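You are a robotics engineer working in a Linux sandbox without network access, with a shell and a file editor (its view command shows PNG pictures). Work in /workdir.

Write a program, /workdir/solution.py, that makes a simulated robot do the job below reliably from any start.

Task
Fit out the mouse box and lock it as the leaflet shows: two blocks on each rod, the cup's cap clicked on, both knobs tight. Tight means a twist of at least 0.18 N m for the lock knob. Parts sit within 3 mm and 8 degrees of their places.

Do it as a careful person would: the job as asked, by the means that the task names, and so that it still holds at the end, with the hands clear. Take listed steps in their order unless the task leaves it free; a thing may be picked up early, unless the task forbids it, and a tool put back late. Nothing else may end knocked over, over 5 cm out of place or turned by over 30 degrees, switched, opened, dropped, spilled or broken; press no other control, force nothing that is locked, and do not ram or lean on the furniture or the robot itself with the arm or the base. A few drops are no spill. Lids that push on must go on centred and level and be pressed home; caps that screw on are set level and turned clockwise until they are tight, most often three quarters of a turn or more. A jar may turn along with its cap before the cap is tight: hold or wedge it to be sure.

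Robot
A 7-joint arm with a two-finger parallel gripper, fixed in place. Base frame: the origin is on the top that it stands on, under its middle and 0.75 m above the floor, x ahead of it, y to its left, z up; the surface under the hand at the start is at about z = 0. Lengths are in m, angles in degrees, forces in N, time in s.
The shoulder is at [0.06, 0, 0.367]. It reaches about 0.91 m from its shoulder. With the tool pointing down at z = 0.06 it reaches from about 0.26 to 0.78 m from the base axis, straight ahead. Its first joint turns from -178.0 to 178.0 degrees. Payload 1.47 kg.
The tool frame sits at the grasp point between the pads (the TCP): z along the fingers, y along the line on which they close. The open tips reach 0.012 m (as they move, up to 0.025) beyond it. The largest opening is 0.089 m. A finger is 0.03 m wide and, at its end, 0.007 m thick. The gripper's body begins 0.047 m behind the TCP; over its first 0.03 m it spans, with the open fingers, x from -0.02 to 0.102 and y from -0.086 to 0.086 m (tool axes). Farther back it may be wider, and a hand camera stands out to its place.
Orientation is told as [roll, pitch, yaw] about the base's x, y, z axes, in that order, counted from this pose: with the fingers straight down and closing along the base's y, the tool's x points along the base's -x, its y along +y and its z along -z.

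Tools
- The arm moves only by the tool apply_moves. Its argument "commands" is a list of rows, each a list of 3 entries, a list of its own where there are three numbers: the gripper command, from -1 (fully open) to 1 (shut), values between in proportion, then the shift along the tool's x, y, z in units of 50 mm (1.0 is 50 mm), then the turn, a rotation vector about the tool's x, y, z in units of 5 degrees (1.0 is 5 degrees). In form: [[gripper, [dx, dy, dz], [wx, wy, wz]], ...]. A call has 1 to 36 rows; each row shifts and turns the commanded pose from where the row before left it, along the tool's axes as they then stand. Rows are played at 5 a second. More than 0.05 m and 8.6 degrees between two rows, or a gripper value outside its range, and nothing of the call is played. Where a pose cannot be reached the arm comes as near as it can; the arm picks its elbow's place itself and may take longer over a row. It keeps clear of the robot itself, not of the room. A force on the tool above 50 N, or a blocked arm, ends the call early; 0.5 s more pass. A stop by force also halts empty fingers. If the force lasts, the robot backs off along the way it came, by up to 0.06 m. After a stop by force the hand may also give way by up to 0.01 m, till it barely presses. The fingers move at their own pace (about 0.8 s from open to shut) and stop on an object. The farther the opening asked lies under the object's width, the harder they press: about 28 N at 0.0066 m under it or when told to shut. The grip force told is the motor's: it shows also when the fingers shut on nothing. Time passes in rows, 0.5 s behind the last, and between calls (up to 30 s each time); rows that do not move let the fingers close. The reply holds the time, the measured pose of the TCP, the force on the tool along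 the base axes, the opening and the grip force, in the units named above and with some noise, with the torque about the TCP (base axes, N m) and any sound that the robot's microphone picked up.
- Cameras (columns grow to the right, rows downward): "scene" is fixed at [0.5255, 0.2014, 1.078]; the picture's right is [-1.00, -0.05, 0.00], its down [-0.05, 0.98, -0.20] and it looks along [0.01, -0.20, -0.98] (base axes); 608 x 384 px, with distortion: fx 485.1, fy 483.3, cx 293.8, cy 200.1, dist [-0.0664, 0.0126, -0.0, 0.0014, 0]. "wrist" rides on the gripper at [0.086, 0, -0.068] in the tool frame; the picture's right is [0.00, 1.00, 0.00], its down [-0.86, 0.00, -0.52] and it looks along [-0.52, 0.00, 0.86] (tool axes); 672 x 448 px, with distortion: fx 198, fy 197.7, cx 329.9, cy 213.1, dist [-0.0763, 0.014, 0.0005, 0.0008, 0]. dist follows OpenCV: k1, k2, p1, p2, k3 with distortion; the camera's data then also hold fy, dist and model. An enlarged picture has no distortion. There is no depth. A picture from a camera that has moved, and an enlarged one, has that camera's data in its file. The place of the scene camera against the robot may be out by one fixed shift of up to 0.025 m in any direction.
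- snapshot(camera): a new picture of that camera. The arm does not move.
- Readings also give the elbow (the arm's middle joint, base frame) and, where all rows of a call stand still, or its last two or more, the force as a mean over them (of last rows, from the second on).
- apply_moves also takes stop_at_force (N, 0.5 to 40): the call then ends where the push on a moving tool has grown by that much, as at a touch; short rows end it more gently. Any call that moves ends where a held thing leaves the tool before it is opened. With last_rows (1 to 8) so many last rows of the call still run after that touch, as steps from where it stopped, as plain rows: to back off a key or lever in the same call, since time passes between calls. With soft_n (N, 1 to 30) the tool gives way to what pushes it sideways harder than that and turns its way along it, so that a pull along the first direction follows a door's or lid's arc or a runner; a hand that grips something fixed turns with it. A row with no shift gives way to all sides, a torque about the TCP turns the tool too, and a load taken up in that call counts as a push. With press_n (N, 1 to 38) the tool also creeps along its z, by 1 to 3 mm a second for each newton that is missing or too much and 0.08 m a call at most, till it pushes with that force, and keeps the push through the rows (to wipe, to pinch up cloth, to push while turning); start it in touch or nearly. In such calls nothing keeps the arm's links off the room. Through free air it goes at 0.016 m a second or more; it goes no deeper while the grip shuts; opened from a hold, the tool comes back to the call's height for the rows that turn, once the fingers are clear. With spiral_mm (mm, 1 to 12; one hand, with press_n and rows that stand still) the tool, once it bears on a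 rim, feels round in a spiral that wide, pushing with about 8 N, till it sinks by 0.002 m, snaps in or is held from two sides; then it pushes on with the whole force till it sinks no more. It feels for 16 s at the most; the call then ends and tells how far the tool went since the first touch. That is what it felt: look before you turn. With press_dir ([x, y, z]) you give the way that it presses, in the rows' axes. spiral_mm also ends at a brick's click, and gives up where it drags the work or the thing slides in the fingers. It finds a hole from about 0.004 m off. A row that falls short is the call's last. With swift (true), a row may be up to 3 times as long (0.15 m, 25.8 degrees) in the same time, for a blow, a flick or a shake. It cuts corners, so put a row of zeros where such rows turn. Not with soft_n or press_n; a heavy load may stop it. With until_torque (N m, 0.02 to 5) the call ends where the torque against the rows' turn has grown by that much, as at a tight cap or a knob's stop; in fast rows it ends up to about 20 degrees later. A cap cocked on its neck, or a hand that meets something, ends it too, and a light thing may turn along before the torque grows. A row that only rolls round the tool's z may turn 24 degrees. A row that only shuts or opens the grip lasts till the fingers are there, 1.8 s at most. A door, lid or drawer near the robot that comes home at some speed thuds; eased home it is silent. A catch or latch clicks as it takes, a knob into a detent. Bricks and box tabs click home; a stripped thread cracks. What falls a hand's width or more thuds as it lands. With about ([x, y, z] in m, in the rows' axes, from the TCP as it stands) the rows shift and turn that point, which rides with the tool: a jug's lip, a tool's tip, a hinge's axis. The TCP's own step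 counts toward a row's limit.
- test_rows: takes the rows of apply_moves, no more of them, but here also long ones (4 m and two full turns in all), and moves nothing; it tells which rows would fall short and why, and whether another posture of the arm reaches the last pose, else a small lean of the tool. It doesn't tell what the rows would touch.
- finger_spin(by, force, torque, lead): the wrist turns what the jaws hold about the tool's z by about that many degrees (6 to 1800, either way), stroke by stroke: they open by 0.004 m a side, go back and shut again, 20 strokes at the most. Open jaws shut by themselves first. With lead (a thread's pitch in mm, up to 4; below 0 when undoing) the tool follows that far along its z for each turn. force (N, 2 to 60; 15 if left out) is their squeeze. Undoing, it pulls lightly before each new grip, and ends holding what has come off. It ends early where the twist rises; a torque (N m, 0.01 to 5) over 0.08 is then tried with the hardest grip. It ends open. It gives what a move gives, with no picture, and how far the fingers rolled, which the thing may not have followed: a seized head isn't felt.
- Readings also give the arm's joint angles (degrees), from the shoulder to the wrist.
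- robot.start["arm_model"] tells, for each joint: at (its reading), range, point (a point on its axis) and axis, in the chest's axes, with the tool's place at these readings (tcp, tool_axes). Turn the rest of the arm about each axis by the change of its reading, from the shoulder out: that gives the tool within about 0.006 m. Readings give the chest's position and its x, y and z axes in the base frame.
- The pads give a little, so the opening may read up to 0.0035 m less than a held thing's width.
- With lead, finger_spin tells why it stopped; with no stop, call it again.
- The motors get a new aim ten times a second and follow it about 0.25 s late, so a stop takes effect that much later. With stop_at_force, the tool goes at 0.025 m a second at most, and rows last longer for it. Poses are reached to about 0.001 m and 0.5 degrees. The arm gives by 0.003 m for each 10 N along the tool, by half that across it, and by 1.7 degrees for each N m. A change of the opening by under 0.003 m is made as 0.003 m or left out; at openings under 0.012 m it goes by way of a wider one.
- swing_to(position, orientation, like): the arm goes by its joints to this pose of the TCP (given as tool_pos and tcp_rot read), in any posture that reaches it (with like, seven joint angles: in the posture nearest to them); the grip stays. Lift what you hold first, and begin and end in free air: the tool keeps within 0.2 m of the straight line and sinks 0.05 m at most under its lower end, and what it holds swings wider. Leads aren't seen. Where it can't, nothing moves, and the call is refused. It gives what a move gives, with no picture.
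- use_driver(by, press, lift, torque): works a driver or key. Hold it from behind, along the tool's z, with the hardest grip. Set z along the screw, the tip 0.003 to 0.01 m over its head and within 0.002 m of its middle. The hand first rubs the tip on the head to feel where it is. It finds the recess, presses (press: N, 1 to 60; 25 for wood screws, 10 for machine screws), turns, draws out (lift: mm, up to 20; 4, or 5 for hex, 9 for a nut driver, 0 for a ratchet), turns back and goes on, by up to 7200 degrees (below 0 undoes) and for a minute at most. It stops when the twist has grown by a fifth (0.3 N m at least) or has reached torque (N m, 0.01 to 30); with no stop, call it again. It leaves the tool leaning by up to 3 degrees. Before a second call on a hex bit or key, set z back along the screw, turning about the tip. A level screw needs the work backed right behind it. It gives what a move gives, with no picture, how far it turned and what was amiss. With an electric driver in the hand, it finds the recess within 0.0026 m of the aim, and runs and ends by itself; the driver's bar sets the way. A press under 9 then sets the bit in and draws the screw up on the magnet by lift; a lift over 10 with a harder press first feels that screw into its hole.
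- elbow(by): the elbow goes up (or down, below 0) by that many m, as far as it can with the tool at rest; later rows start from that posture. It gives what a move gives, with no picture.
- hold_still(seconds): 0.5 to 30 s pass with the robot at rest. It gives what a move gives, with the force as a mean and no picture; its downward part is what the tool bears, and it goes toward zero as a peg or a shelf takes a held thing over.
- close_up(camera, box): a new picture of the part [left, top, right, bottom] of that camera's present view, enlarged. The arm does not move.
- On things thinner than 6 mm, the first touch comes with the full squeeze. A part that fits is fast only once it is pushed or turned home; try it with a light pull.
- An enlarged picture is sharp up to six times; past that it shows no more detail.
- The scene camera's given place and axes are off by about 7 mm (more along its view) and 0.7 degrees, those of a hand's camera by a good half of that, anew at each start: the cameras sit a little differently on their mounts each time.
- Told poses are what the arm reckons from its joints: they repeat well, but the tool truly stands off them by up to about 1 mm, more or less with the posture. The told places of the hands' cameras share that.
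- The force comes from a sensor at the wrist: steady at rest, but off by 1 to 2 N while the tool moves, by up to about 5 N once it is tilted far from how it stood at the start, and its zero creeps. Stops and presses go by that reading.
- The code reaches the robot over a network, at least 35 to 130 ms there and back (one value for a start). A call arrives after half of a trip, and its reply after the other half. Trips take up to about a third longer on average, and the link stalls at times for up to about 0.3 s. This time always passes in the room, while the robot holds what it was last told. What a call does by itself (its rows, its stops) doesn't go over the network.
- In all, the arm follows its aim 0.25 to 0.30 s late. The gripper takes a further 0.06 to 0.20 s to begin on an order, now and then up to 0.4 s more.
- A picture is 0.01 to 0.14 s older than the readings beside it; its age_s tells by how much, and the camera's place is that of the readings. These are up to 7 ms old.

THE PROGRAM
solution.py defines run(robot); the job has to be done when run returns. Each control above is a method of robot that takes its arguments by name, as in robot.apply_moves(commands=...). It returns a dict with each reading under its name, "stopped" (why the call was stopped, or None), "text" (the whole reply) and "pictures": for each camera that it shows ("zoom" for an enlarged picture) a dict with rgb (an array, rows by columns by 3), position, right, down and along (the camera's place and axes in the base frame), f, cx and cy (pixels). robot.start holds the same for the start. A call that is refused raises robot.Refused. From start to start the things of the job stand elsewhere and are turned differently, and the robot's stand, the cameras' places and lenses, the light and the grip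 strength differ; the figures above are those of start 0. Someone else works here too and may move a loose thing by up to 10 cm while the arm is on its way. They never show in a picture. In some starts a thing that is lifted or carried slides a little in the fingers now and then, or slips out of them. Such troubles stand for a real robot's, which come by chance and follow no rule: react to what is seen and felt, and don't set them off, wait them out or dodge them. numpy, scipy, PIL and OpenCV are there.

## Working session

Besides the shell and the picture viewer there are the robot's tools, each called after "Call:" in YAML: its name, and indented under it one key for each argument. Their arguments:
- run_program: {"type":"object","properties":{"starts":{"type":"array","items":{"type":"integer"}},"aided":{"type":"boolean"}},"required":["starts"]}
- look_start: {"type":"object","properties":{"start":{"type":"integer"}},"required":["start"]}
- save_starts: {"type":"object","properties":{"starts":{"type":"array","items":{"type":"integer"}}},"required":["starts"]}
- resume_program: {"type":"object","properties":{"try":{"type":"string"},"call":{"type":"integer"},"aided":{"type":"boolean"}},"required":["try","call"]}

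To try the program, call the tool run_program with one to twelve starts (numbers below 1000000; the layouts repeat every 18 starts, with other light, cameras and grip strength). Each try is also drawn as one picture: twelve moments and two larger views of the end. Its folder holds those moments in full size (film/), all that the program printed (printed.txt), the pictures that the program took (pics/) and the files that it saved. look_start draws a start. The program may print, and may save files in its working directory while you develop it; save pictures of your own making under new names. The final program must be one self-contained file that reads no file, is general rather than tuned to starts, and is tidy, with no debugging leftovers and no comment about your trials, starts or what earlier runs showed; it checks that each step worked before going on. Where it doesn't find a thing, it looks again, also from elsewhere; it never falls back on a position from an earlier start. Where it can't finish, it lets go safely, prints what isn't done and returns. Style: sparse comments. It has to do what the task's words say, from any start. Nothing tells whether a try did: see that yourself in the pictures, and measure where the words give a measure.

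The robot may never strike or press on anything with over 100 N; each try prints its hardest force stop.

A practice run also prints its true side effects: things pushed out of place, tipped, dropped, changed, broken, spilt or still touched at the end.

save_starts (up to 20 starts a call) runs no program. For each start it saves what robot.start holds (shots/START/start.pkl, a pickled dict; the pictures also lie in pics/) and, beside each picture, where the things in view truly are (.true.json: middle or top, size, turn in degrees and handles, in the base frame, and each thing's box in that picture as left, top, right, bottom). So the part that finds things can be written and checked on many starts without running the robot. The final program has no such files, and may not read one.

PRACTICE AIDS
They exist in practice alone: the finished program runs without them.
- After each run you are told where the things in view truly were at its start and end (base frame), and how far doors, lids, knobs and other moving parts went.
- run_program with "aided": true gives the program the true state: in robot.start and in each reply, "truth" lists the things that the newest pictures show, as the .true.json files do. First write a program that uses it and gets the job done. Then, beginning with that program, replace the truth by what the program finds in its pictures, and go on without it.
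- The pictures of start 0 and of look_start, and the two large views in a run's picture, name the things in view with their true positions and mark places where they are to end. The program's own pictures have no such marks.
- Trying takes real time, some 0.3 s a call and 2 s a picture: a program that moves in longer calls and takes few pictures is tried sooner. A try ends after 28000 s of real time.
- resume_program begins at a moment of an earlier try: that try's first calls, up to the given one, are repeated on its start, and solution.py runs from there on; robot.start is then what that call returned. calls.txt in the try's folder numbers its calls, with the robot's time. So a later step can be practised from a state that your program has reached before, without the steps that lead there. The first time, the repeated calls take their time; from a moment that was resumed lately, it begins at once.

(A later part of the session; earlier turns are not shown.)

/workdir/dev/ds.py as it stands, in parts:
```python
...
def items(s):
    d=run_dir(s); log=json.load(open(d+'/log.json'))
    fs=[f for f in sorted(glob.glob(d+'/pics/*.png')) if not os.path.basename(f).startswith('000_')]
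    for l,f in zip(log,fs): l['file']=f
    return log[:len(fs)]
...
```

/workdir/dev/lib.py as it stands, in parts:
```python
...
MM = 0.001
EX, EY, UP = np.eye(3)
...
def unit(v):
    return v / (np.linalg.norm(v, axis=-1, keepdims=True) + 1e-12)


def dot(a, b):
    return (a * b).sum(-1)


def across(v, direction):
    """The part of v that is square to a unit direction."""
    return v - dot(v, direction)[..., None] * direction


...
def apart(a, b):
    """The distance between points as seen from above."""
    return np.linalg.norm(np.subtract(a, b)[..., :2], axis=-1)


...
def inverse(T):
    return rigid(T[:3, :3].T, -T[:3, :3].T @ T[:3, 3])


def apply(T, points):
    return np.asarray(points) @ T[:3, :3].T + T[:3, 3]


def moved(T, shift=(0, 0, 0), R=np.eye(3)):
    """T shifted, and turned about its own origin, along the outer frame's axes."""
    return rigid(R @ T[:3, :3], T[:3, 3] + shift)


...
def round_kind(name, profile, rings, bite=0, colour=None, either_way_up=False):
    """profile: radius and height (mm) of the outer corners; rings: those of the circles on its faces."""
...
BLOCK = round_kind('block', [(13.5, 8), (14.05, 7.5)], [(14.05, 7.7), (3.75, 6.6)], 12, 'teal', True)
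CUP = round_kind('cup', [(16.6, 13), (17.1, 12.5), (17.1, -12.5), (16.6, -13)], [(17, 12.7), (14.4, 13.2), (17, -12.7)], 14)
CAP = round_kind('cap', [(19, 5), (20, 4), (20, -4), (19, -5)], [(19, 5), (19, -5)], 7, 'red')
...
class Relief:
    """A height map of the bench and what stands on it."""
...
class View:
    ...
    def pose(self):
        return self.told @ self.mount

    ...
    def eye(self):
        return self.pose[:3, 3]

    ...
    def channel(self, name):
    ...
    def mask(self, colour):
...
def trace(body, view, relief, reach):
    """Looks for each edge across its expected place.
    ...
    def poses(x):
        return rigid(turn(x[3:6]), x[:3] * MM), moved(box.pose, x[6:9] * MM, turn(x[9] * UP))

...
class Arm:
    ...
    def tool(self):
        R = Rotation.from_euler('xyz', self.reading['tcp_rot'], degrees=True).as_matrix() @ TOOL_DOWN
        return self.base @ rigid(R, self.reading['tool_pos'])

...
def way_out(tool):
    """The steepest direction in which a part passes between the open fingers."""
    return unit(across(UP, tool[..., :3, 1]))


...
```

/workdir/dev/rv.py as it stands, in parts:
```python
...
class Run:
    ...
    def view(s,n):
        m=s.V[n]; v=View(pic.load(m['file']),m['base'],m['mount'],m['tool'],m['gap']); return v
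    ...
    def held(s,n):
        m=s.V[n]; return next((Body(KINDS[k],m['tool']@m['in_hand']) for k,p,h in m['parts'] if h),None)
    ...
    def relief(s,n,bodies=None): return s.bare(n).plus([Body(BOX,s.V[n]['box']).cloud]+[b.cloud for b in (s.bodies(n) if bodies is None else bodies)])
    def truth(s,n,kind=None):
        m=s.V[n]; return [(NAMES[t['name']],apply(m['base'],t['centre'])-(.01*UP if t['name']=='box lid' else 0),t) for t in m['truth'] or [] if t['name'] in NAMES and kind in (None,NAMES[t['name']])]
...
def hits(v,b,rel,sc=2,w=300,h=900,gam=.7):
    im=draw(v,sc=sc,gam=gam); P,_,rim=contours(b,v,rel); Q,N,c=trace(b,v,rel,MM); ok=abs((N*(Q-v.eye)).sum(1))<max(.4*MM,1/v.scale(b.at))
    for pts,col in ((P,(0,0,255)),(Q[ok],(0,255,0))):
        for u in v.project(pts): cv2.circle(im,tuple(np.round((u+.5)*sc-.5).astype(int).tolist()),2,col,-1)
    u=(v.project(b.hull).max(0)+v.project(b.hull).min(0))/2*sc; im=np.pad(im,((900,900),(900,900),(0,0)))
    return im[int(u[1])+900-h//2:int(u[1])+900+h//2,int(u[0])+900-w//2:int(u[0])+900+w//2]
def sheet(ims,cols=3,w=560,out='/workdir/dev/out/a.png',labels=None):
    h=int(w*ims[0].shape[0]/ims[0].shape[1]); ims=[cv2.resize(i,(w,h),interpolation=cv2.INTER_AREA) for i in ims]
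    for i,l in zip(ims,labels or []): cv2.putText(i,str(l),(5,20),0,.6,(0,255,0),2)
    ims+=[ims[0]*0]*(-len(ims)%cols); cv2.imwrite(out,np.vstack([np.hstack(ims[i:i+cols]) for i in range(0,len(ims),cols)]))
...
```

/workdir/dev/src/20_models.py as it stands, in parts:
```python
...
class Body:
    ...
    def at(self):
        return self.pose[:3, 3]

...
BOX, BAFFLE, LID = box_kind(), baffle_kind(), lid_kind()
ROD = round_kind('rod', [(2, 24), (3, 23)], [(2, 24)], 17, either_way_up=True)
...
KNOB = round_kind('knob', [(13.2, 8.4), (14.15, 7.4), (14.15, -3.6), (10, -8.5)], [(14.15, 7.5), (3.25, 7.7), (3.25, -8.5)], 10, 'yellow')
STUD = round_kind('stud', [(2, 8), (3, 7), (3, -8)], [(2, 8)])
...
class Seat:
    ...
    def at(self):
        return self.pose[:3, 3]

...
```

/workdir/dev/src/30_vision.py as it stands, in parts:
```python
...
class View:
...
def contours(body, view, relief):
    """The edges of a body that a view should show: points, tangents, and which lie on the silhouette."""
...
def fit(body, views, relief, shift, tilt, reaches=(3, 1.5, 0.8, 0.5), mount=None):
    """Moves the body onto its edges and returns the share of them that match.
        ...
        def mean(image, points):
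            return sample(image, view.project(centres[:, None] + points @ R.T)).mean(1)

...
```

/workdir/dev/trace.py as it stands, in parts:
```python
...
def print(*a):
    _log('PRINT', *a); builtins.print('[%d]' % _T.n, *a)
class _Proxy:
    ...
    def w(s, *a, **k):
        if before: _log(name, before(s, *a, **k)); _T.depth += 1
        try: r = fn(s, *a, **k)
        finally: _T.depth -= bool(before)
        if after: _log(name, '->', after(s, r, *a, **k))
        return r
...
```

View /workdir/dev/out/a.png

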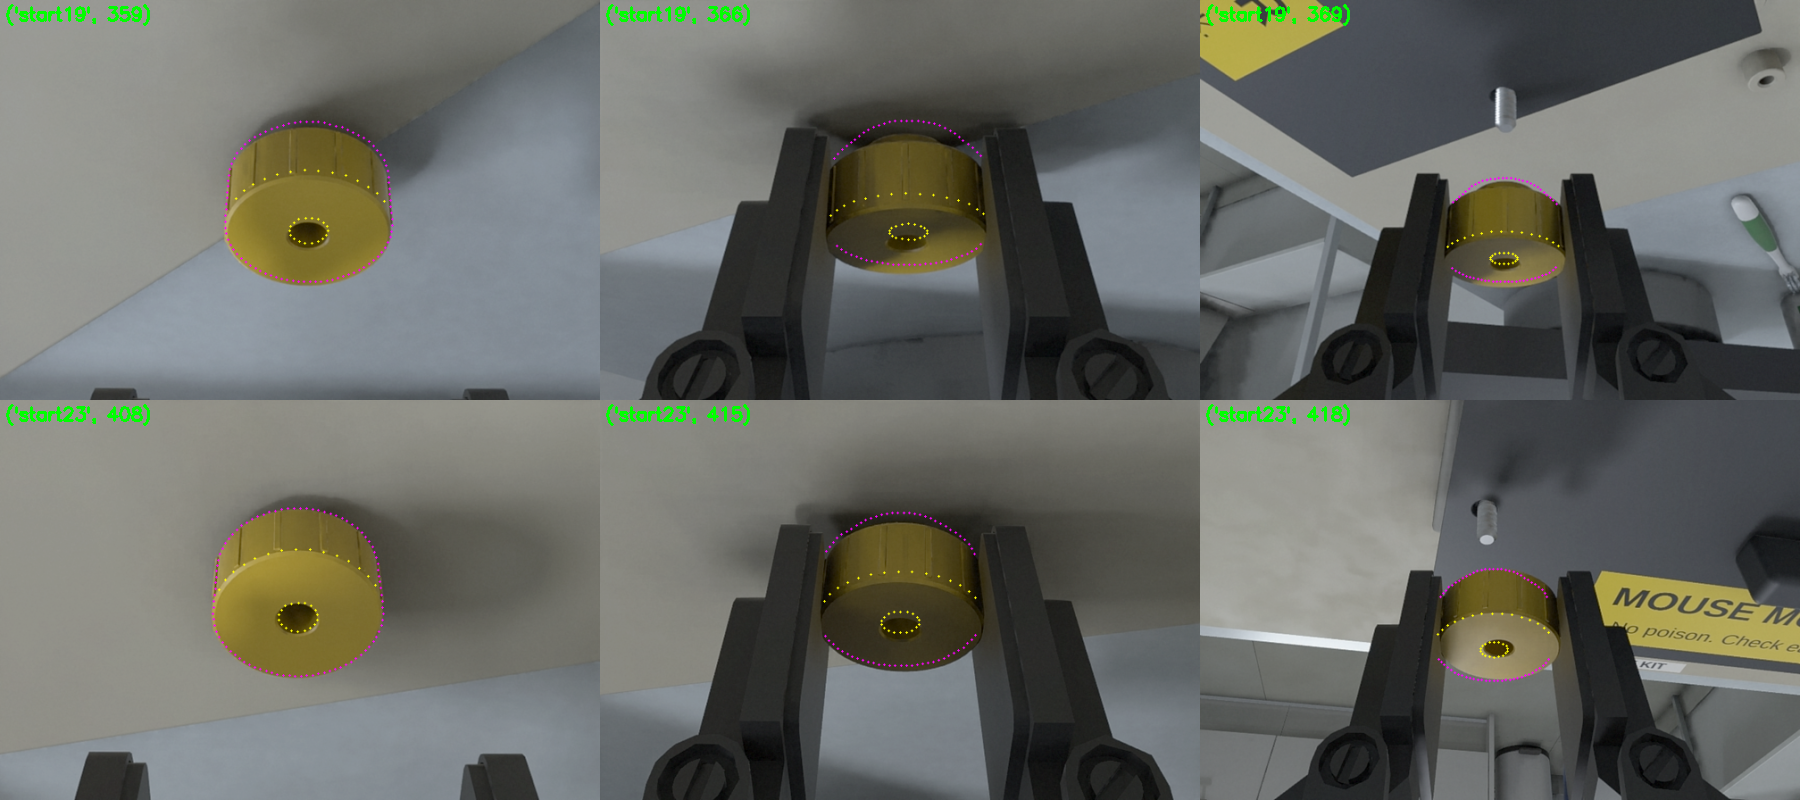

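```bash
cd /workdir; cat > dev/t_k.py <<'E'
from rv import *
r=Run('015_start19')
for t in r.V[369]['truth']: print(t)
print([ (n,v['caller'][-2:]) for n,v in r.V.items()][14:40])
E
python dev/t_k.py | cut -c1-1800
```

```text
{'name': 'baffle', 'centre': [0.533, 0.359, 0.056], 'size': [0.084, 0.004, 0.049], 'yaw': -135.0, 'tilt': 0, 'foot_top_z': [0.031, 0.08]}
{'name': 'bait rod', 'centre': [0.563, 0.329, 0.055], 'size': [0.006, 0.006, 0.048], 'yaw': -114.0, 'tilt': 0, 'foot_top_z': [0.031, 0.079]}
{'name': 'bait block', 'centre': [0.471, 0.238, 0.067], 'size': [0.027, 0.027, 0.016], 'yaw': 153.0, 'tilt': 0, 'foot_top_z': [0.059, 0.075]}
{'name': 'bait block', 'centre': [0.563, 0.33, 0.051], 'size': [0.027, 0.027, 0.016], 'yaw': 68.0, 'tilt': 0, 'foot_top_z': [0.043, 0.059]}
{'name': 'baffle', 'centre': [0.441, 0.267, 0.056], 'size': [0.084, 0.004, 0.049], 'yaw': -135.0, 'tilt': 0, 'foot_top_z': [0.031, 0.08]}
{'name': 'bait rod', 'centre': [0.471, 0.237, 0.055], 'size': [0.006, 0.006, 0.048], 'yaw': -126.0, 'tilt': 0, 'foot_top_z': [0.031, 0.079]}
{'name': 'bait block', 'centre': [0.563, 0.33, 0.067], 'size': [0.027, 0.027, 0.016], 'yaw': -90.0, 'tilt': 0, 'foot_top_z': [0.059, 0.075]}
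{'name': 'bait block', 'centre': [0.471, 0.238, 0.051], 'size': [0.027, 0.027, 0.016], 'yaw': 178.0, 'tilt': 0, 'foot_top_z': [0.043, 0.059]}
{'name': 'lure cup', 'centre': [0.521, 0.279, 0.044], 'size': [0.034, 0.034, 0.026], 'yaw': 33.0, 'tilt': 0, 'foot_top_z': [0.031, 0.057]}
{'name': 'box lid', 'centre': [0.495, 0.305, 0.093], 'size': [0.264, 0.144, 0.024], 'yaw': -135.0, 'tilt': 0, 'foot_top_z': [0.081, 0.105]}
{'name': 'lock knob', 'centre': [0.58, 0.389, 0.093], 'size': [0.027, 0.027, 0.017], 'yaw': 173.0, 'tilt': 0, 'foot_top_z': [0.085, 0.102]}
{'name': 'lock knob', 'centre': [0.417, 0.221, 0.132], 'size': [0.027, 0.027, 0.017], 'yaw': -75.0, 'tilt': 1, 'foot_top_z': [0.123, 0.14]}
{'name': 'vented cap', 'centre': [0.521, 0.279, 0.055], 'size': [0.04, 0.04, 0.01], 'yaw': 142.0, 'tilt': 0, 'foot_top_z': [0.05, 0.06]}
{'name': 'mouse box', 'centre': [0.495, 0.304, 0.051], 'size': [0.27, 0.15, 0.092], 'yaw': -135.0, 'tilt': 0, 'foot_top_z': [0.005, 0.097]}
{'name': 'mouse box kit board', 'centre': [0.463, 0.336, 0.01], 'size': [0.7, 0.34, 0.019], 'yaw': -135.0, 'tilt': 0, 'foot_top_z': [0.0, 0.019]}
{'name': 'leaflet', 'centre': [0.491, -0.032, 0.133], 'size': [0.42, 0.193, 0.265], 'yaw': -135.0, 'tilt': 0, 'foot_top_z': [0.0, 0.265]}
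[(42, ['survey', 'view']), (45, ['verify', 'view']), (48, ['verify', 'view']), (51, ['verify', 'view']), (54, ['verify', 'view']), (57, ['verify', 'view']), (60, ['fill', 'fetch']), (67, ['fill', 'fetch']), (70, ['fill', 'deliver']), (82, ['confirm', 'view']), (85, ['fill', 'fetch']), (92, ['fill', 'fetch']), (95, ['fill', 'deliver']), (105, ['confirm', 'view']), (108, ['fill', 'fetch']), (115, ['fill', 'fetch']), (118, ['fill', 'deliver']), (126, ['deliver', 'confirm']), (129, ['fill', 'fetch']), (136, ['fill', 'fetch']), (139, ['fill', 'deliver']), (147, ['deliver', 'confirm']), (150, ['fill', 'fetch']), (157, ['fill', 'fetch']), (160, ['fill', 'deliver']), (167, ['deliver', 'confirm'])]
```

```bash
cd /workdir; cat > dev/t_hand.py <<'E'
from rv import *
import collections
RUNS=['014_start7','014_start2']+['015_start%d'%i for i in (18,19,21,22,23,26,28)]
def carries():
    for name in RUNS:
        r=Run(name); ns=list(r.V)
        for i,n in enumerate(ns):
            if n>520: break
            if r.V[n]['caller'][-1]=='deliver' and r.held(n) is not None and r.V[ns[i-1]]['caller'][-1]=='fetch' and r.held(ns[i-1]) is not None and r.held(ns[i-2]) is None:
                yield r,ns[i-2],ns[i-1],n
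def prep():
    out=[]
    for r,a,b,c in carries():
        h=r.held(b); kind=h.kind
        if h.tilt>4: continue
        v=r.view(c); rel=r.relief(c); held=r.held(c); v.held=held
        tb=[t for t in r.V[c]['truth'] if t['name']=='mouse box']
        if not tb or held.at[2]<0.06: continue
        tb=apply(r.V[c]['base'],tb[0]['centre'])
        if kind is KNOB:
            st=min([x for x in r.bodies(c) if x.kind is STUD],key=lambda x:apart(x.at,held.at)); s=np.sign(st.at[0])
            fit(st,[v],r.relief(c,[x for x in r.bodies(c) if x.kind is not STUD]),(1.5,1.5,.3),.1,(2,1,.6)); off=(st.at-tb-s*.12*EX)*[1,1,0]
        else:
            bx=Body(BOX,r.V[c]['box'].copy()); fit(bx,[v],rel,(1.5,1.5,.7),(.1,.1,.3),(2,1,.6)); off=bx.at-tb*[1,1,0]
        t=min(r.truth(c,kind),key=lambda t:np.linalg.norm(t[1]-held.at))[1]
        out.append((r.d.split('/')[-1],a,b,c,t+off))
    pickle.dump(out,open('/workdir/dev/out/carries.pkl','wb'))
def load():
    R={}
    for name,a,b,c,t in pickle.load(open('/workdir/dev/out/carries.pkl','rb')):
        if name not in R: R={name:Run(name)}
        yield R[name],a,b,c,t
if __name__=='__main__':
    if 'prep' in sys.argv: prep()
    variants={'old':(0.1,(1.5,1.5,.1),(.15,.3,.15)),'z.7':(0.7,(1,1.5,.7),(.15,.3,.15)),'z1.5':(1.5,(1.5,1.5,1.5),(.15,.3,.15)),'tight':(.5,(.5,1.5,1),(.15,.3,.15)),'free':(1,(1,1.5,1),(2,1,2))}
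    res=collections.defaultdict(list)
    for r,a,b,c,t in load():
        h=r.held(b); kind=h.kind; va,vb,vc=r.view(a),r.view(b),r.view(c)
        bodies=r.bodies(a); p0=min([x for x in bodies if x.kind is kind],key=lambda x:apart(x.at,h.at)); rel=r.relief(a,[x for x in bodies if x is not p0]); relc=r.relief(c)
        line_=[]
        for k,(z,jc,hv) in variants.items():
            p=Body(kind,moved(p0.pose,(h.at-p0.at)*[1,1,0])); sway={ROD:1,BAFFLE:.2}.get(kind,.1)
            fit(p,[va],rel,(3,3,z),(sway,sway,2))
            def ih(v,rel,shift,tilt):
                ax=v.tool[:3,:3]; up=way_out(v.tool); s=np.cross(ax[:,1],up); v.held=p
                if len(contours(p,v,rel)[0])<30: return -1,s,up
                return fit(p,[v],rel,np.c_[s,ax[:,1],up]*shift,ax*tilt,(2,1,.5)),s,up
            ih(vb,rel,jc,(.5,1,1.5)); p.pose=vc.tool@inverse(vb.tool)@p.pose
            q,s,up=ih(vc,relc,hv,.2); e=(p.at-t)*1e3; e=np.array([e@s,e@vc.tool[:3,1],e[2]])
            res[kind.name,k].append(e); line_.append('%s %.2f %s'%(k,q,e.round(1)))
        if abs(res[kind.name,'old'][-1]).max()>2: print(r.d[-11:],c,kind.name,' | '.join(line_))
    for (kn,k),e in sorted(res.items()):
        e=np.array(e); e=e[abs(np.array(res[kn,'z.7'])).max(1)<4.5]; print(kn,k,len(e),'mean',e.mean(0),'sd',e.std(0),'max',abs(e).max(0))
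E
time python dev/t_hand.py prep
```

```text
/014_start7 135 rod old 0.64 [ 3.4 -1.1 -3.9] | z.7 0.67 [ 3.4 -1.1 -3.9] | z1.5 0.63 [ 3.3 -1.1 -3.9] | tight 0.68 [ 3.4 -1.1 -3.9] | free 0.79 [ 4.7 -1.2 -5.1]
/014_start7 394 knob old 0.78 [ 2.2 -0.9 -0.4] | z.7 0.77 [ 1.9 -0.9 -0.2] | z1.5 0.77 [ 2.  -0.9 -0.2] | tight 0.75 [ 1.5 -0.9  0.1] | free 0.85 [ 3.  -1.  -0.8]
/014_start2 317 knob old 0.76 [2.5 0.9 0.2] | z.7 0.67 [0.9 0.9 1. ] | z1.5 0.70 [1.1 0.9 0.9] | tight 0.61 [0.3 1.  1.2] | free 0.77 [2.  0.8 0.5]
/014_start2 447 knob old 0.80 [ 4.1 -0.9 -0.6] | z.7 0.70 [ 2.6 -0.9  0.1] | z1.5 0.78 [ 3.1 -0.9 -0.1] | tight 0.68 [ 1.6 -0.9  0.4] | free 0.84 [ 4.  -0.8 -0.6]
015_start18 315 knob old 0.19 [ 2.9  1.  -6. ] | z.7 0.19 [ 3.2  1.  -6.2] | z1.5 0.16 [ 3.4  1.1 -6.3] | tight 0.19 [ 2.9  1.  -6. ] | free 0.15 [ 2.9  1.1 -6.2]
015_start19 369 knob old 0.26 [ 6.8 -0.1 -3.6] | z.7 0.21 [ 4.  -0.2 -2.5] | z1.5 0.21 [ 4.1 -0.2 -2.5] | tight 0.20 [ 2.9 -0.2 -2. ] | free 0.86 [ 4.5  0.3 -1.4]
015_start21 171 block old 0.07 [2.6 1.3 0.3] | z.7 0.07 [2.4 1.3 0.5] | z1.5 0.07 [2.4 1.3 0.5] | tight 0.07 [2.3 1.3 0.6] | free 0.81 [0.1 1.3 0.8]
015_start21 354 knob old 0.75 [2.1 0.  0.7] | z.7 0.73 [1.5 0.  1. ] | z1.5 0.74 [1.6 0.  1. ] | tight 0.67 [1.  0.  1.4] | free 0.79 [ 3.3 -0.1 -0.1]
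015_start22 379 knob old 0.75 [ 2.4  0.2 -0.1] | z.7 0.73 [1.4 0.2 0.5] | z1.5 0.73 [1.5 0.2 0.5] | tight 0.68 [0.5 0.2 1. ] | free 0.75 [2.2 0.2 0.1]
015_start23 149 block old 0.68 [ 2.2  0.3 -1.4] | z.7 0.74 [ 1.6  0.3 -0.9] | z1.5 0.79 [ 1.5  0.3 -0.8] | tight 0.73 [ 1.7  0.3 -1. ] | free 0.99 [ 0.6  0.3 -0.2]
015_start23 232 cup old 0.42 [ 2.9  0.9 -1.3] | z.7 0.45 [ 2.8  0.9 -1.2] | z1.5 0.44 [ 3.   0.9 -1.5] | tight 0.44 [ 2.7  0.9 -1.1] | free 0.84 [ 0.7 -0.1 -0.1]
015_start23 255 cap old 0.61 [ 2.5  0.5 -1.4] | z.7 0.58 [ 1.3  0.6 -0.2] | z1.5 0.51 [0.8 0.6 0.3] | tight 0.53 [1.  0.6 0.1] | free 0.76 [-0.3  0.2  0.8]
015_start23 352 cap old 0.63 [-4.7 -0.6  4.7] | z.7 0.81 [-3.1  0.4  3. ] | z1.5 0.95 [-1.   0.4  1. ] | tight 0.84 [-2.9  0.3  2.8] | free 0.93 [-1.8  0.4  1.8]
015_start23 395 lid old 0.93 [ 0.4 -2.3 -1.8] | z.7 0.93 [ 0.4 -2.3 -1.7] | z1.5 0.93 [ 0.4 -2.3 -1.7] | tight 0.92 [ 0.5 -2.3 -1.7] | free 0.97 [ 0.  -1.2 -1.7]
015_start23 418 knob old 0.59 [ 4.2 -0.8 -1. ] | z.7 0.56 [ 2.9 -0.7 -0.2] | z1.5 0.55 [ 2.7 -0.7 -0.1] | tight 0.54 [ 2.4 -0.8  0.1] | free 0.85 [ 2.8  0.  -0.4]
015_start23 472 knob old 0.73 [ 4.   1.2 -0.9] | z.7 0.69 [ 2.7  1.1 -0.1] | z1.5 0.67 [ 2.5  1.1 -0. ] | tight 0.68 [2.3 1.1 0.1] | free 0.79 [ 3.5  0.9 -0.5]
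015_start26 109 rod old 0.56 [ 0.1 -0.5  5.6] | z.7 0.59 [ 0.1 -0.5  5.6] | z1.5 0.54 [ 0.1 -0.5  5.6] | tight 0.56 [ 0.1 -0.4  5.6] | free 0.70 [ 0.  -0.8  4.5]
015_start28 361 knob old 0.74 [ 2.4 -1.1  0.1] | z.7 0.73 [ 2.1 -1.1  0.4] | z1.5 0.74 [ 2.2 -1.1  0.3] | tight 0.72 [ 1.6 -1.1  0.7] | free 0.77 [ 2.9 -1.  -0.2]
baffle free 18 mean [-0.27 -0.07  1.23] sd [0.47 0.59 1.03] max [1.02 1.22 3.87]
baffle old 18 mean [ 0.31 -0.07  0.47] sd [0.48 0.59 0.62] max [1.26 1.2  1.37]
baffle tight 18 mean [ 0.27 -0.08  0.67] sd [0.46 0.6  0.72] max [1.05 1.32 1.75]
baffle z.7 18 mean [ 0.17 -0.08  0.8 ] sd [0.51 0.59 0.78] max [1.06 1.35 2.09]
baffle z1.5 18 mean [ 0.05 -0.06  1.11] sd [0.56 0.65 1.06] max [0.97 1.4  3.43]
block free 35 mean [-0.24  0.02  0.88] sd [0.59 0.48 0.72] max [1.36 1.31 2.34]
block old 35 mean [ 1.    0.07 -0.15] sd [0.7  0.65 0.75] max [2.6  1.76 1.48]
block tight 35 mean [0.66 0.06 0.14] sd [0.7  0.64 0.71] max [2.26 1.75 1.79]
block z.7 35 mean [0.69 0.06 0.11] sd [0.66 0.64 0.69] max [2.39 1.75 1.78]
block z1.5 35 mean [0.61 0.07 0.19] sd [0.66 0.64 0.69] max [2.35 1.75 1.89]
cap free 9 mean [-1.29  0.11  1.98] sd [0.77 0.36 0.96] max [2.11 0.66 3.74]
cap old 9 mean [-0.2  -0.06  0.23] sd [1.82 0.73 1.86] max [4.66 1.41 4.66]
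cap tight 9 mean [-0.6   0.02  0.7 ] sd [1.11 0.72 1.13] max [2.94 1.41 2.84]
cap z.7 9 mean [-0.63  0.03  0.7 ] sd [1.19 0.72 1.15] max [3.1  1.4  2.99]
cap z1.5 9 mean [-0.69  0.03  0.8 ] sd [0.82 0.74 0.75] max [1.69 1.44 2.42]
cup free 8 mean [0.12 0.11 0.86] sd [0.44 0.45 0.72] max [0.75 0.98 1.81]
cup old 8 mean [ 0.9   0.29 -0.02] sd [0.98 0.52 0.84] max [2.93 1.08 1.27]
cup tight 8 mean [0.75 0.27 0.09] sd [0.94 0.51 0.86] max [2.71 1.02 1.56]
cup z.7 8 mean [ 0.86  0.28 -0.  ] sd [0.92 0.52 0.84] max [2.84 1.1  1.24]
cup z1.5 8 mean [ 0.98  0.25 -0.19] sd [0.94 0.48 0.89] max [3.03 0.89 1.5 ]
knob free 15 mean [ 2.52  0.11 -0.1 ] sd [1.   0.62 0.71] max [4.5  1.05 1.4 ]
knob old 15 mean [ 2.57  0.11 -0.21] sd [1.57 0.75 1.13] max [6.79 1.17 3.62]
knob tight 15 mean [1.04 0.1  0.64] sd [0.92 0.76 0.93] max [2.89 1.13 2.08]
knob z.7 15 mean [1.62 0.1  0.31] sd [1.   0.75 0.93] max [3.98 1.12 2.46]
knob z1.5 15 mean [1.74 0.11 0.27] sd [1.   0.75 0.91] max [4.11 1.13 2.48]
lid free 8 mean [-0.15 -0.07  0.01] sd [0.63 0.48 0.77] max [1.13 1.23 1.74]
lid old 8 mean [-0.24 -0.11  0.02] sd [0.8  0.94 0.81] max [1.36 2.28 1.79]
lid tight 8 mean [-0.23 -0.1   0.09] sd [0.8  0.94 0.82] max [1.33 2.28 1.72]
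lid z.7 8 mean [-0.23 -0.1   0.09] sd [0.8  0.95 0.82] max [1.34 2.27 1.72]
lid z1.5 8 mean [-0.23 -0.11  0.1 ] sd [0.8  0.94 0.82] max [1.33 2.26 1.72]
rod free 18 mean [ 1.    0.07 -0.26] sd [1.02 0.49 1.52] max [4.74 1.22 5.14]
rod old 18 mean [ 0.71  0.14 -0.18] sd [1.01 0.49 1.08] max [3.36 1.09 3.91]
rod tight 18 mean [ 0.71  0.14 -0.18] sd [1.01 0.49 1.08] max [3.38 1.08 3.91]
rod z.7 18 mean [ 0.7   0.14 -0.17] sd [1.01 0.49 1.08] max [3.36 1.08 3.91]
rod z1.5 18 mean [ 0.67  0.14 -0.13] sd [0.98 0.49 1.09] max [3.33 1.07 3.89]
real	0m23.765s
user	0m39.570s
sys	0m0.530s
```

```bash
cd /workdir; cat > dev/t_shape4.py <<'E'
from t_hand import *
import lib
def data(kind0):
    D=[]
    for r,a,b,c,t in load():
        h=r.held(b)
        if h.kind is not kind0: continue
        for n in (a,b,c):
            v=r.view(n); bodies=r.bodies(n); p=r.held(n) or min([x for x in bodies if x.kind is kind0],key=lambda x:apart(x.at,h.at))
            tt=t if n==c else min(r.truth(n,kind0),key=lambda t:np.linalg.norm(t[1]-p.at))[1]
            if n==a and tt[2]<.02: tt=np.r_[tt[:2],p.at[2]]
            if np.linalg.norm(tt-p.at)>.007: continue
            rel=r.relief(n,[x for x in bodies if x is not p]); v.channel('grey'); v.mask('teal'); kind0.colour and v.channel(kind0.colour); v.rgb=v.rgb.astype(np.uint8)
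            sub=Relief(rel.heights.astype(np.float16)); D.append((v,sub,p.pose.copy(),tt,n!=a))
    return D
def shape(kind0,prof,rings,its=4,fix=()):
    D=data(kind0); prof=np.array(prof,float); rings=np.array(rings,float); poses=[d[2] for d in D]
    for it in range(its):
        kind=round_kind(kind0.name,prof,rings,1,kind0.colour,kind0.either_way_up)
        if kind0 is BLOCK: lib.BLOCK=kind
        allr=np.vstack([prof,rings]); m=len(allr); HS=np.eye(2*m)/.5**2; gS=np.zeros(2*m); Q=[];E=[]; cnt=np.zeros(m)
        for i,(v,rel,_,tt,held) in enumerate(D):
            b=Body(kind,poses[i]); v.held=b if held else None
            q=fit(b,[v],rel,2,.7,(2,1,.5) if it==0 else (1,.5)); poses[i]=b.pose; Q.append(q)
            if q<.5: continue
            ax=unit(b.at-v.eye); E.append(((b.at-tt)@ax*1e3,(b.at-tt)@unit(across(UP,ax))*1e3))
            P0,_,rim0=contours(b,v,rel); P,N,c=trace(b,v,rel,.8*MM); rim=rim0[[np.argmin(np.linalg.norm(P0-p,axis=1)) for p in P]]
            own=apply(inverse(b.pose),P)*1e3; rz=np.c_[np.hypot(own[:,0],own[:,1]),own[:,2]]; sg=np.sign(rz[:,1]) if kind.either_way_up else np.ones(len(P)); rz[:,1]*=sg
            d=np.linalg.norm(rz[:,None]-allr,axis=2); d[rim,len(prof):]=99; d[~rim,:len(prof)]=99; j=d.argmin(1); np.add.at(cnt,j,1)
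            rad=unit(own*[1,1,0])@b.pose[:3,:3].T; JS=np.zeros((len(P),2*m)); JS[np.arange(len(P)),2*j]=dot(N,rad); JS[np.arange(len(P)),2*j+1]=N@b.pose[:3,2]*sg
            JP=np.c_[N,np.cross((P-b.at)*1e3,N)/57.3]; miss=dot(N,P-v.eye)*1e3; w=1/(1+(miss/.2)**2)/max(c,40)/.03**2
            Pi=np.diag([1/.8**2]*3+[1/1.**2]*3); Hp=JP.T@(JP*w[:,None])+Pi; gp=-JP.T@(w*miss)-Pi@np.r_[(b.at-tt)*1e3,0,0,0]; C=JS.T@(JP*w[:,None])
            HS+=JS.T@(JS*w[:,None])-C@np.linalg.solve(Hp,C.T); gS+=-JS.T@(w*miss)-C@np.linalg.solve(Hp,gp)
        for f in fix: HS[f,f]+=1e6
        st=np.linalg.solve(HS,gS).reshape(m,2); E=np.array(E)
        print(kind.name,it,len(E),'q %.2f'%np.mean(Q),'depth,across',E.mean(0),E.std(0),'\n   ',prof.round(2).tolist(),rings.round(2).tolist(),cnt.astype(int))
        prof+=st[:len(prof)]; rings+=st[len(prof):]
    lib.BLOCK=BLOCK
if __name__=='__main__':
    k=sys.argv[1]
    if k=='knob': shape(KNOB,[(13.2,8.4),(13.9,7.4),(13.9,-3.6),(6.5,-8.5)],[(13.9,7.5),(3.25,7.7),(3.25,-8.5)],5)
    if k=='cap': shape(CAP,[(19,5),(20,4),(20,-4),(19,-5)],[(19,5),(19,-5)],5)
    if k=='block': shape(BLOCK,[(13.5,8),(14.05,7.5)],[(14.05,7.7),(3.75,6.6)])
    if k=='cup': shape(CUP,[(16.6,13),(17.1,12.5),(17.1,-12.5),(16.6,-13)],[(17,12.7),(14.4,13.2),(17,-12.7)])
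    if k=='rod': shape(ROD,[(2,24),(3,23)],[(2,24)])
E
for k in knob cap block cup rod; do python dev/t_shape4.py $k; done
```

```text
knob 0 46 q 0.87 depth,across [-0.13  0.97] [1.13 0.62] 
    [[13.2, 8.4], [13.9, 7.4], [13.9, -3.6], [6.5, -8.5]] [[13.9, 7.5], [3.25, 7.7], [3.25, -8.5]] [1253  439 1494   41  644  828    0]
knob 1 46 q 0.89 depth,across [-0.15  0.33] [1.01 0.62] 
    [[13.37, 9.01], [14.01, 8.21], [13.88, -2.74], [6.02, -7.72]] [[13.94, 8.54], [3.22, 8.71], [3.25, -8.5]] [1173  527 1492   28  650  828    0]
knob 2 46 q 0.91 depth,across [-0.18  0.1 ] [0.96 0.61] 
    [[13.34, 9.27], [14.06, 8.43], [13.88, -2.44], [5.84, -7.34]] [[14.06, 9.1], [3.22, 9.01], [3.25, -8.5]] [1123  582 1503   13  655  828    0]
knob 3 46 q 0.92 depth,across [-0.17  0.02] [0.95 0.61] 
    [[13.29, 9.39], [14.08, 8.49], [13.89, -2.34], [5.74, -7.15]] [[14.19, 9.49], [3.22, 9.11], [3.25, -8.5]] [1101  606 1506    6  646  828    0]
knob 4 46 q 0.93 depth,across [-0.16 -0.01] [0.95 0.61] 
    [[13.26, 9.43], [14.1, 8.5], [13.89, -2.29], [5.68, -7.05]] [[14.26, 9.72], [3.22, 9.16], [3.25, -8.5]] [1066  639 1511    1  637  828    0]
cap 0 27 q 0.89 depth,across [-1.14  0.39] [1.09 0.58] 
    [[19.0, 5.0], [20.0, 4.0], [20.0, -4.0], [19.0, -5.0]] [[19.0, 5.0], [19.0, -5.0]] [357 757 947   0 678   0]
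cap 1 27 q 0.92 depth,across [-0.25  0.17] [1.06 0.56] 
    [[19.01, 5.57], [19.99, 4.48], [20.0, -4.13], [19.0, -5.0]] [[19.04, 5.57], [19.0, -5.0]] [433 675 949   0 659   0]
cap 2 27 q 0.93 depth,across [-0.04  0.05] [1.02 0.55] 
    [[18.98, 5.81], [19.96, 4.66], [19.95, -4.09], [19.0, -5.0]] [[19.02, 5.75], [19.0, -5.0]] [467 650 960   0 653   0]
cap 3 27 q 0.93 depth,across [-0.02  0.  ] [0.99 0.55] 
    [[18.95, 5.93], [19.94, 4.74], [19.91, -4.08], [19.0, -5.0]] [[19.01, 5.8], [19.0, -5.0]] [492 638 962   0 649   0]
cap 4 27 q 0.93 depth,across [-0.02 -0.02] [0.97 0.55] 
    [[18.96, 5.98], [19.93, 4.78], [19.89, -4.08], [19.0, -5.0]] [[19.0, 5.8], [19.0, -5.0]] [509 629 962   2 648   0]
block 0 104 q 0.94 depth,across [-0.32  0.49] [0.68 0.57] 
    [[13.5, 8.0], [14.05, 7.5]] [[14.05, 7.7], [3.75, 6.6]] [1184 5950 1449 1975]
block 1 104 q 0.94 depth,across [-0.11  0.46] [0.73 0.57] 
    [[13.4, 8.2], [14.06, 7.52]] [[14.11, 7.85], [3.76, 6.74]] [1776 5363 1444 1976]
block 2 104 q 0.94 depth,across [-0.05  0.45] [0.74 0.57] 
    [[13.38, 8.25], [14.07, 7.49]] [[14.1, 7.84], [3.76, 6.77]] [1960 5183 1447 1975]
block 3 104 q 0.94 depth,across [-0.05  0.45] [0.75 0.57] 
    [[13.39, 8.24], [14.07, 7.48]] [[14.08, 7.82], [3.75, 6.78]] [2044 5097 1450 1975]
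cup 0 24 q 0.86 depth,across [0.02 0.45] [0.86 0.59] 
    [[16.6, 13.0], [17.1, 12.5], [17.1, -12.5], [16.6, -13.0]] [[17.0, 12.7], [14.4, 13.2], [17.0, -12.7]] [268 559 878   0 391 957   0]
cup 1 24 q 0.89 depth,across [0.01 0.24] [0.71 0.58] 
    [[16.88, 13.09], [17.07, 12.9], [17.14, -11.85], [16.6, -13.0]] [[17.01, 13.32], [14.38, 13.3], [17.0, -12.7]] [259 565 610 263 392 960   0]
cup 2 24 q 0.93 depth,across [0.06 0.13] [0.64 0.57] 
    [[16.97, 13.22], [17.05, 13.07], [17.14, -11.65], [16.78, -12.31]] [[17.06, 13.5], [14.36, 13.24], [17.0, -12.7]] [602 224 675 198 387 960   0]
cup 3 24 q 0.93 depth,across [0.   0.06] [0.6  0.57] 
    [[16.73, 13.59], [17.05, 12.99], [17.12, -11.5], [16.81, -12.01]] [[17.07, 13.46], [14.36, 13.19], [17.0, -12.7]] [608 224 743 129 386 960   0]
rod 0 38 q 0.70 depth,across [0.35 0.56] [1.76 0.74] 
    [[2.0, 24.0], [3.0, 23.0]] [[2.0, 24.0]] [  44 1747  319]
rod 1 38 q 0.71 depth,across [0.39 0.52] [1.91 0.72] 
    [[2.07, 24.13], [3.0, 23.01]] [[1.99, 24.03]] [  78 1726  295]
rod 2 38 q 0.71 depth,across [0.31 0.5 ] [2.   0.73] 
    [[1.89, 24.36], [3.0, 22.93]] [[2.0, 24.1]] [  78 1738  297]
rod 3 38 q 0.71 depth,across [0.25 0.48] [2.07 0.73] 
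    [[1.87, 24.42], [3.0, 22.91]] [[2.02, 24.13]] [  79 1743  287]
```

```bash
cd /workdir; cat > dev/t_k.py <<'E'
from t_hand import *
ims=[];L=[]
for r,a,b,c,t in load():
    if r.held(c).kind is ROD and (len(ims)<10 or '26' in r.d):
        for n in (b,c):
            v=r.view(n); h=r.held(n); v.held=h
            ims.append(hits(v,h,r.relief(n),sc=2.5 if n==c else 1.8,w=260,h=700,gam=.6)); L.append('%s %d'%(r.d[-3:],n))
sheet(ims,7,260,labels=L)
E
python dev/t_k.py
```

```text
(no output)
```

View /workdir/dev/out/a.png

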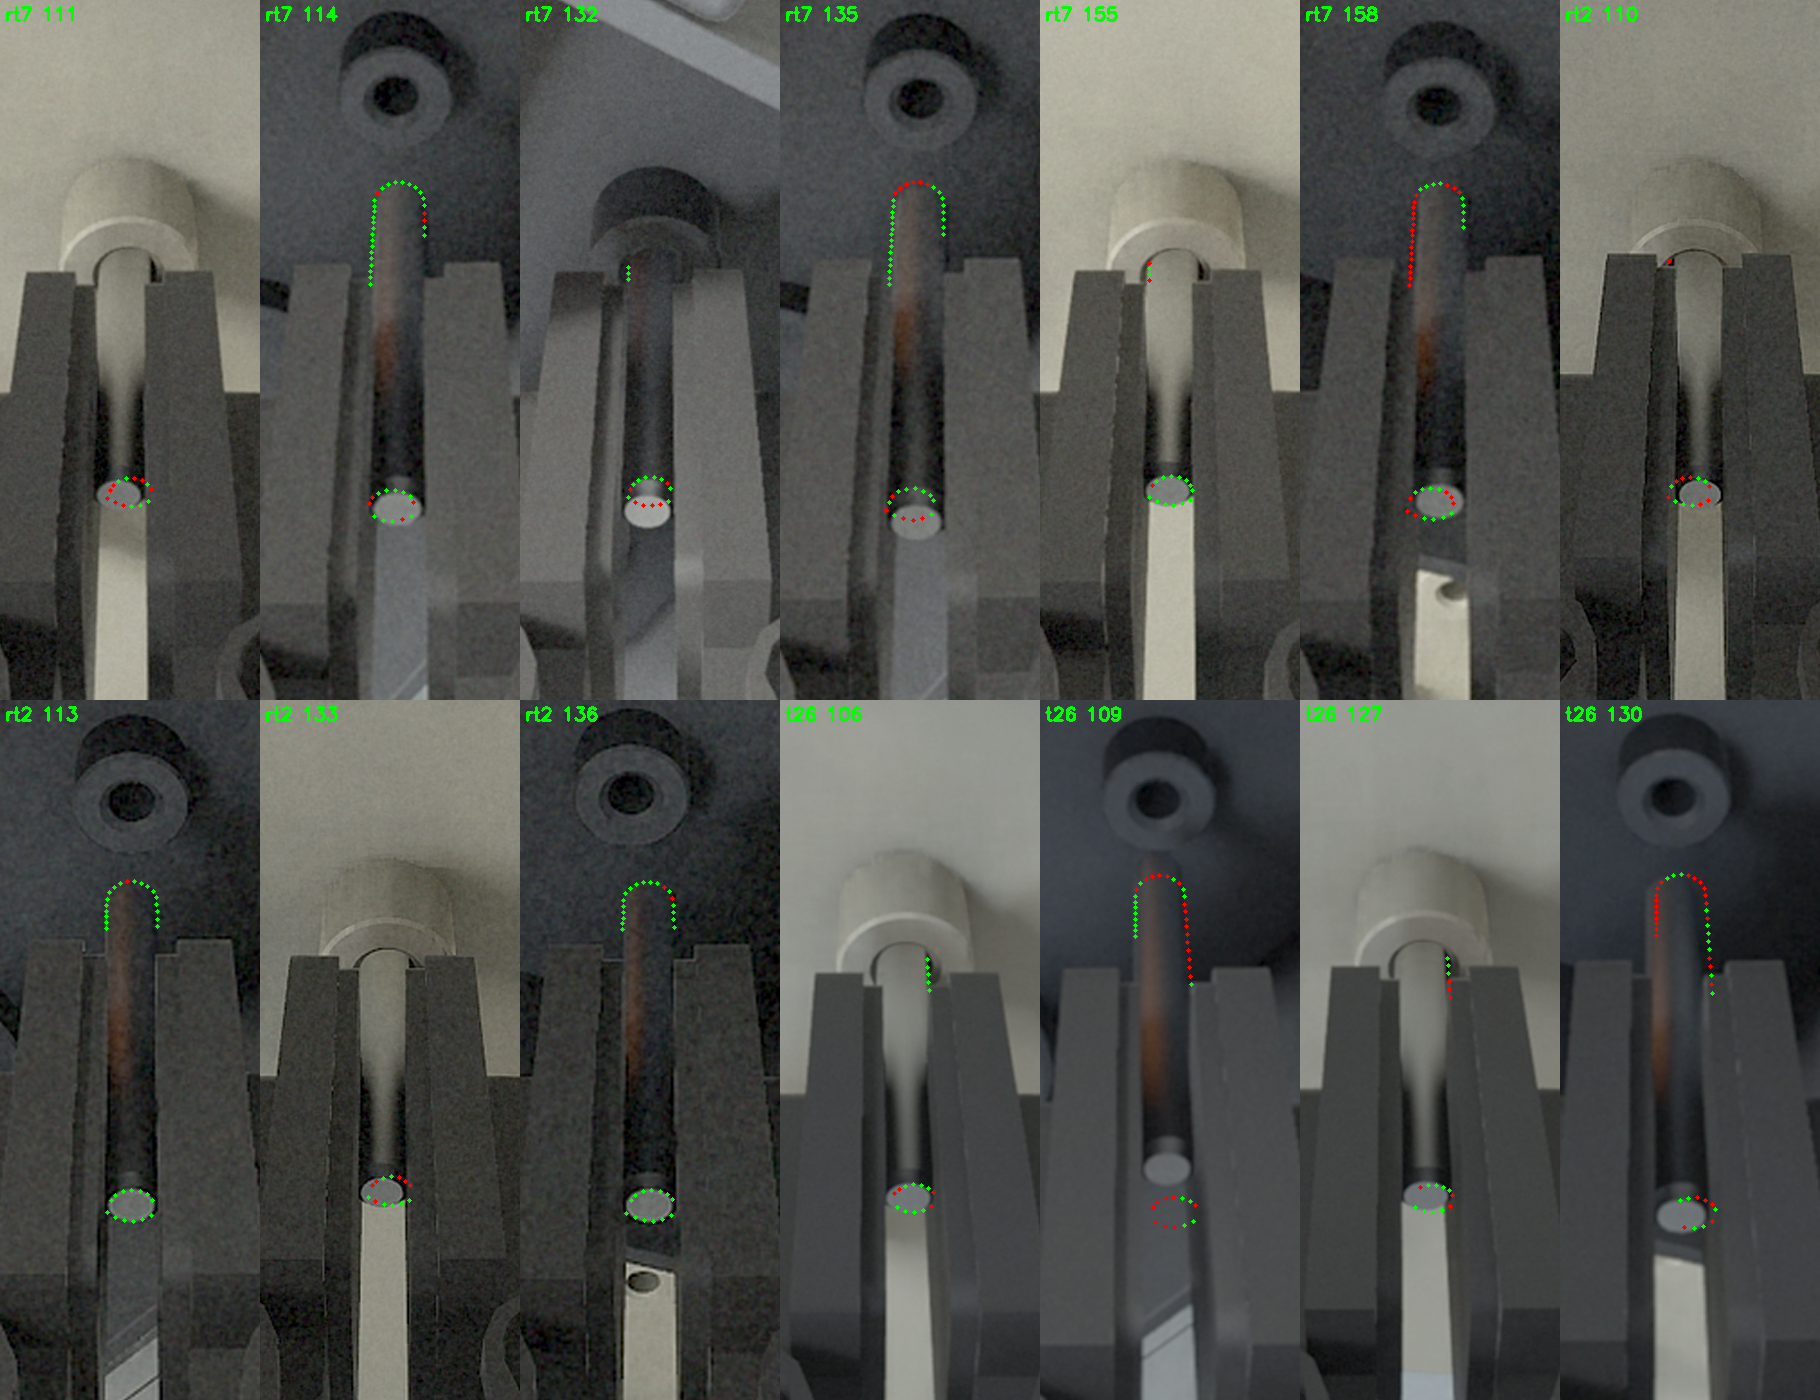

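```bash
cd /workdir; for s in 19 21 22 28; do grep -h "finge" runs/015_start$s/log.txt | sed 's/J \[.*el 0.[0-9]*//' | cut -c1-420; done | head -12; echo; for s in 18 19 21 22 23 26 28; do awk '$1<520' runs/015_start$s/log.txt | grep -E "^ *[0-9]+ +[0-9]+ +deliver|set_down ->" | awk '/deliver/{k=$4} /set_down/{$1="";$2="";$3="";$4=""; print k,$0}'; done | sort | awk '{k=$1; $1=""; a[k]=a[k] $0} END{for(k in a) print k, a[k]}' | sed 's/True off//g; s/  */ /g' | cut -c1-900; grep -h "track_box" runs/015_start{18,19,21,22,23,26,28}/log.txt | awk '$1<520{print $5, $NF}' | sort | uniq -c | head -12
```

```text
344  119   . finge 0 {'by': 1080, 'force': 15, 'torque': 0.25, 'lead': 1.0} [120.7  -1.4 118.8] F [-0.5, -0.2, 0.1] gap 42.0  ['mean force: [-0.16, 0.04, -0.12]', 'fingers rolled: 1080.0', 'strokes: 7']
345  119   . finge 0 {'by': 1080, 'force': 15, 'torque': 0.25, 'lead': 1.0} [120.2  -0.7 116.7] F [-0.6, 0.1, -0.4] gap 41.6  ['mean force: [-0.58, 0.01, -0.36]', 'fingers rolled: 890.0', 'strokes: 6']
346  119   . finge 0 {'by': 1080, 'force': 15, 'torque': 0.25, 'lead': 1.0} [120.   -0.8 115.7] F [-0.4, 0.5, -0.2] gap 42.4  ['mean force: [-0.48, 0.49, -0.16]', 'fingers rolled: 205.0', 'strokes: 4', 'stopped: the twist at the wrist rose to the torque asked for']
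421  123   . finge 0 {'by': 1080, 'force': 15, 'torque': 0.25, 'lead': 1.0} [-120.5   -0.7  119.9] F [-0.2, 0.3, -0.3] gap 41.2  ['mean force: [-0.22, 0.28, -0.26]', 'fingers rolled: 1080.0', 'strokes: 7']
422  123   . finge 0 {'by': 1080, 'force': 15, 'torque': 0.25, 'lead': 1.0} [-120.1   -1.1  117.9] F [-0.3, 0.1, -0.3] gap 41.2  ['mean force: [-0.22, 0.17, -0.27]', 'fingers rolled: 910.0', 'strokes: 6']
423  123   . finge 0 {'by': 1080, 'force': 15, 'torque': 0.25, 'lead': 1.0} [-120.4   -0.6  117.3] F [-0.5, 0.0, -0.4] gap 41.2  ['mean force: [-0.36, 0.09, -0.34]', 'fingers rolled: 182.0', 'strokes: 4', 'stopped: the twist at the wrist rose to the torque asked for']
331   98   . finge 0 {'by': 1080, 'force': 15, 'torque': 0.25, 'lead': 1.0} [120.4  -0.2 120.8] F [-0.4, -0.3, 0.3] gap 41.5  ['mean force: [-0.14, -0.15, 0.45]', 'fingers rolled: 1030.0', 'strokes: 7']
332   98   . finge 0 {'by': 1080, 'force': 15, 'torque': 0.25, 'lead': 1.0} [120.5   0.1 120.3] F [0.0, -0.6, 0.6] gap 41.5  ['mean force: [-0.06, -0.37, 0.53]', 'fingers rolled: 890.0', 'strokes: 6']
333   98   . finge 0 {'by': 1080, 'force': 15, 'torque': 0.25, 'lead': 1.0} [121.   -0.3 119.6] F [0.2, -0.1, 0.7] gap 41.2  ['mean force: [0.13, -0.17, 0.44]', 'fingers rolled: 258.0', 'strokes: 4', 'stopped: the twist at the wrist rose to the torque asked for']
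370   99   . finge 0 {'by': 1080, 'force': 15, 'torque': 0.25, 'lead': 1.0} [-120.5   -1.1  120.9] F [0.0, -0.6, 0.5] gap 41.5  ['mean force: [-0.19, -0.42, 0.55]', 'fingers rolled: 1080.0', 'strokes: 7']
371   99   . finge 0 {'by': 1080, 'force': 15, 'torque': 0.25, 'lead': 1.0} [-120.1   -1.6  118.7] F [-0.1, -0.6, 0.3] gap 41.5  ['mean force: [-0.12, -0.37, 0.33]', 'fingers rolled: 910.0', 'strokes: 6']
372   99   . finge 0 {'by': 1080, 'force': 15, 'torque': 0.25, 'lead': 1.0} [-119.9   -1.4  118. ] F [0.0, -0.6, 0.5] gap 41.2  ['mean force: [0.02, -0.59, 0.36]', 'fingers rolled: 183.0', 'strokes: 4', 'stopped: the twist at the wrist rose to the torque asked for']

rod [ 0.2 -0.1 0.3] [ 0.2 0.2 -0.5] [ 0.4 -0.4 0. ] [ 0.4 1.3 -0.3] [ 0.5 -0.1 0.4] [ 0.5 -0.4 0.6] [ 1.1 0.2 -0.2] [ 1.1 0.3 -0.2] [-0.1 -0.1 0. ] [-0.1 0.1 0.8] [-0.1 0.2 0.3] [-0.4 0. -0.4] [-0.4 0.6 -0.2] [-0.9 -0.4 -1.1]
cap [ 0. -0.3 -0.3] [ 0.7 -0.1 1.2] [ 0.7 -0.2 0.9] [ 0.9 -4.7 4.5] [0.1 0.2 1.3] [0.2 0.1 1. ] [0.4 0. 0.9]
block [ 0. -0.3 -0.4] [ 0.1 -0.3 0.1] [ 0.1 -0.6 0.5] [ 0.1 -0.7 -0.2] [ 0.1 -0.8 -0.4] [ 0.1 -0.9 -1.7] [ 0.3 -0.1 -0.4] [ 0.3 -0.6 -0.4] [ 0.4 -0.3 -0.1] [ 0.4 -0.6 -0.6] [ 0.4 -0.9 -0.2] [ 0.4 0.1 -0.6] [ 0.4 0.5 -0.2] [ 0.5 -0.2 -1.4] [ 0.5 -0.6 -0.7] [ 0.5 -0.8 0.1] [ 0.6 -0.3 -0.4] [ 0.6 -0.3 -0.4] [ 0.6 -0.3 -0.5] [ 0.7 -0.3 -0.2] [ 0.7 0.5 -0. ] [ 0.8 -0.1 -0.3] [ 0.8 -0.2 0.1] [ 0.8 -0.2 0.6] [ 0.8 -0.5 0.7] [ 0.9 -0.3 0.3] [ 1.1 -0.7 0. ] [ 1.1 0.2 -2. ] [-0. -0.2 0.4] [-0.2 0.2 -0.7] [-0.3 -0.9 0. ] [-0.3 0.1 -0.6] [-0.3 0.3 1.1] [-0.7 0.4 0.9] [-0.7 0.6 0. ] [-0.8 0. 0. ] [0. 0.5 0.6] [0.4 0.1 0. ]
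lid [ 1. -0. -0.3] [ 1.2 -0.1 -0.6] [ 1.6 -0.3 -0.2] [ 3.5 -0.2 -2.6] [-0.4 -0. -0.2] [0.4 0.1 0. ]
knob [ 0.3 -0.7 6.7] [ 1.3 -0.7 7.3] [-0.1 4.4 5.7] [-0.3 0.6 5.6] [-0.3 2.4 4.6] [-0.4 0.8 3.8] [-0.4 2.5 5.1] [-0.9 0.6 5. ] [-1.7 0.3 4.8] [-1.9 0.1 5.1] [-3.4 -0.1 4.9] [1.2 0.4 5.1] [4.8 0.6 4.8]
cup [ 0.4 -0.8 0.1] [ 0.7 -3.2 -3. ] [-0.1 -0.3 0.5] [-0.1 0.2 -0.2] [-0.2 -1.6 -0.1] [-1.1 -2.1 -0.3]
baffle [ 0.1 -0.1 0.2] [ 0.3 -0.3 0.1] [ 0.4 0.2 -0.2] [ 0.5 0.6 -0.4] [ 0.6 -0.3 0.6] [ 0.6 0.2 -0. ] [-0. 0.1 1. ] [-0.1 0.2 0.9] [-0.5 0.1 1. ] [-0.5 1.1 1. ] [-1.4 0.5 0.8] [0.2 0.4 0.4] [0.8 0.2 0.1] [0.9 0.1 0.2]
      1 True 0.56
      1 True 0.65
      2 True 0.66
      4 True 0.67
      3 True 0.68
      3 True 0.69
      2 True 0.70
      5 True 0.72
      2 True 0.73
      4 True 0.74
      5 True 0.75
      4 True 0.76
```

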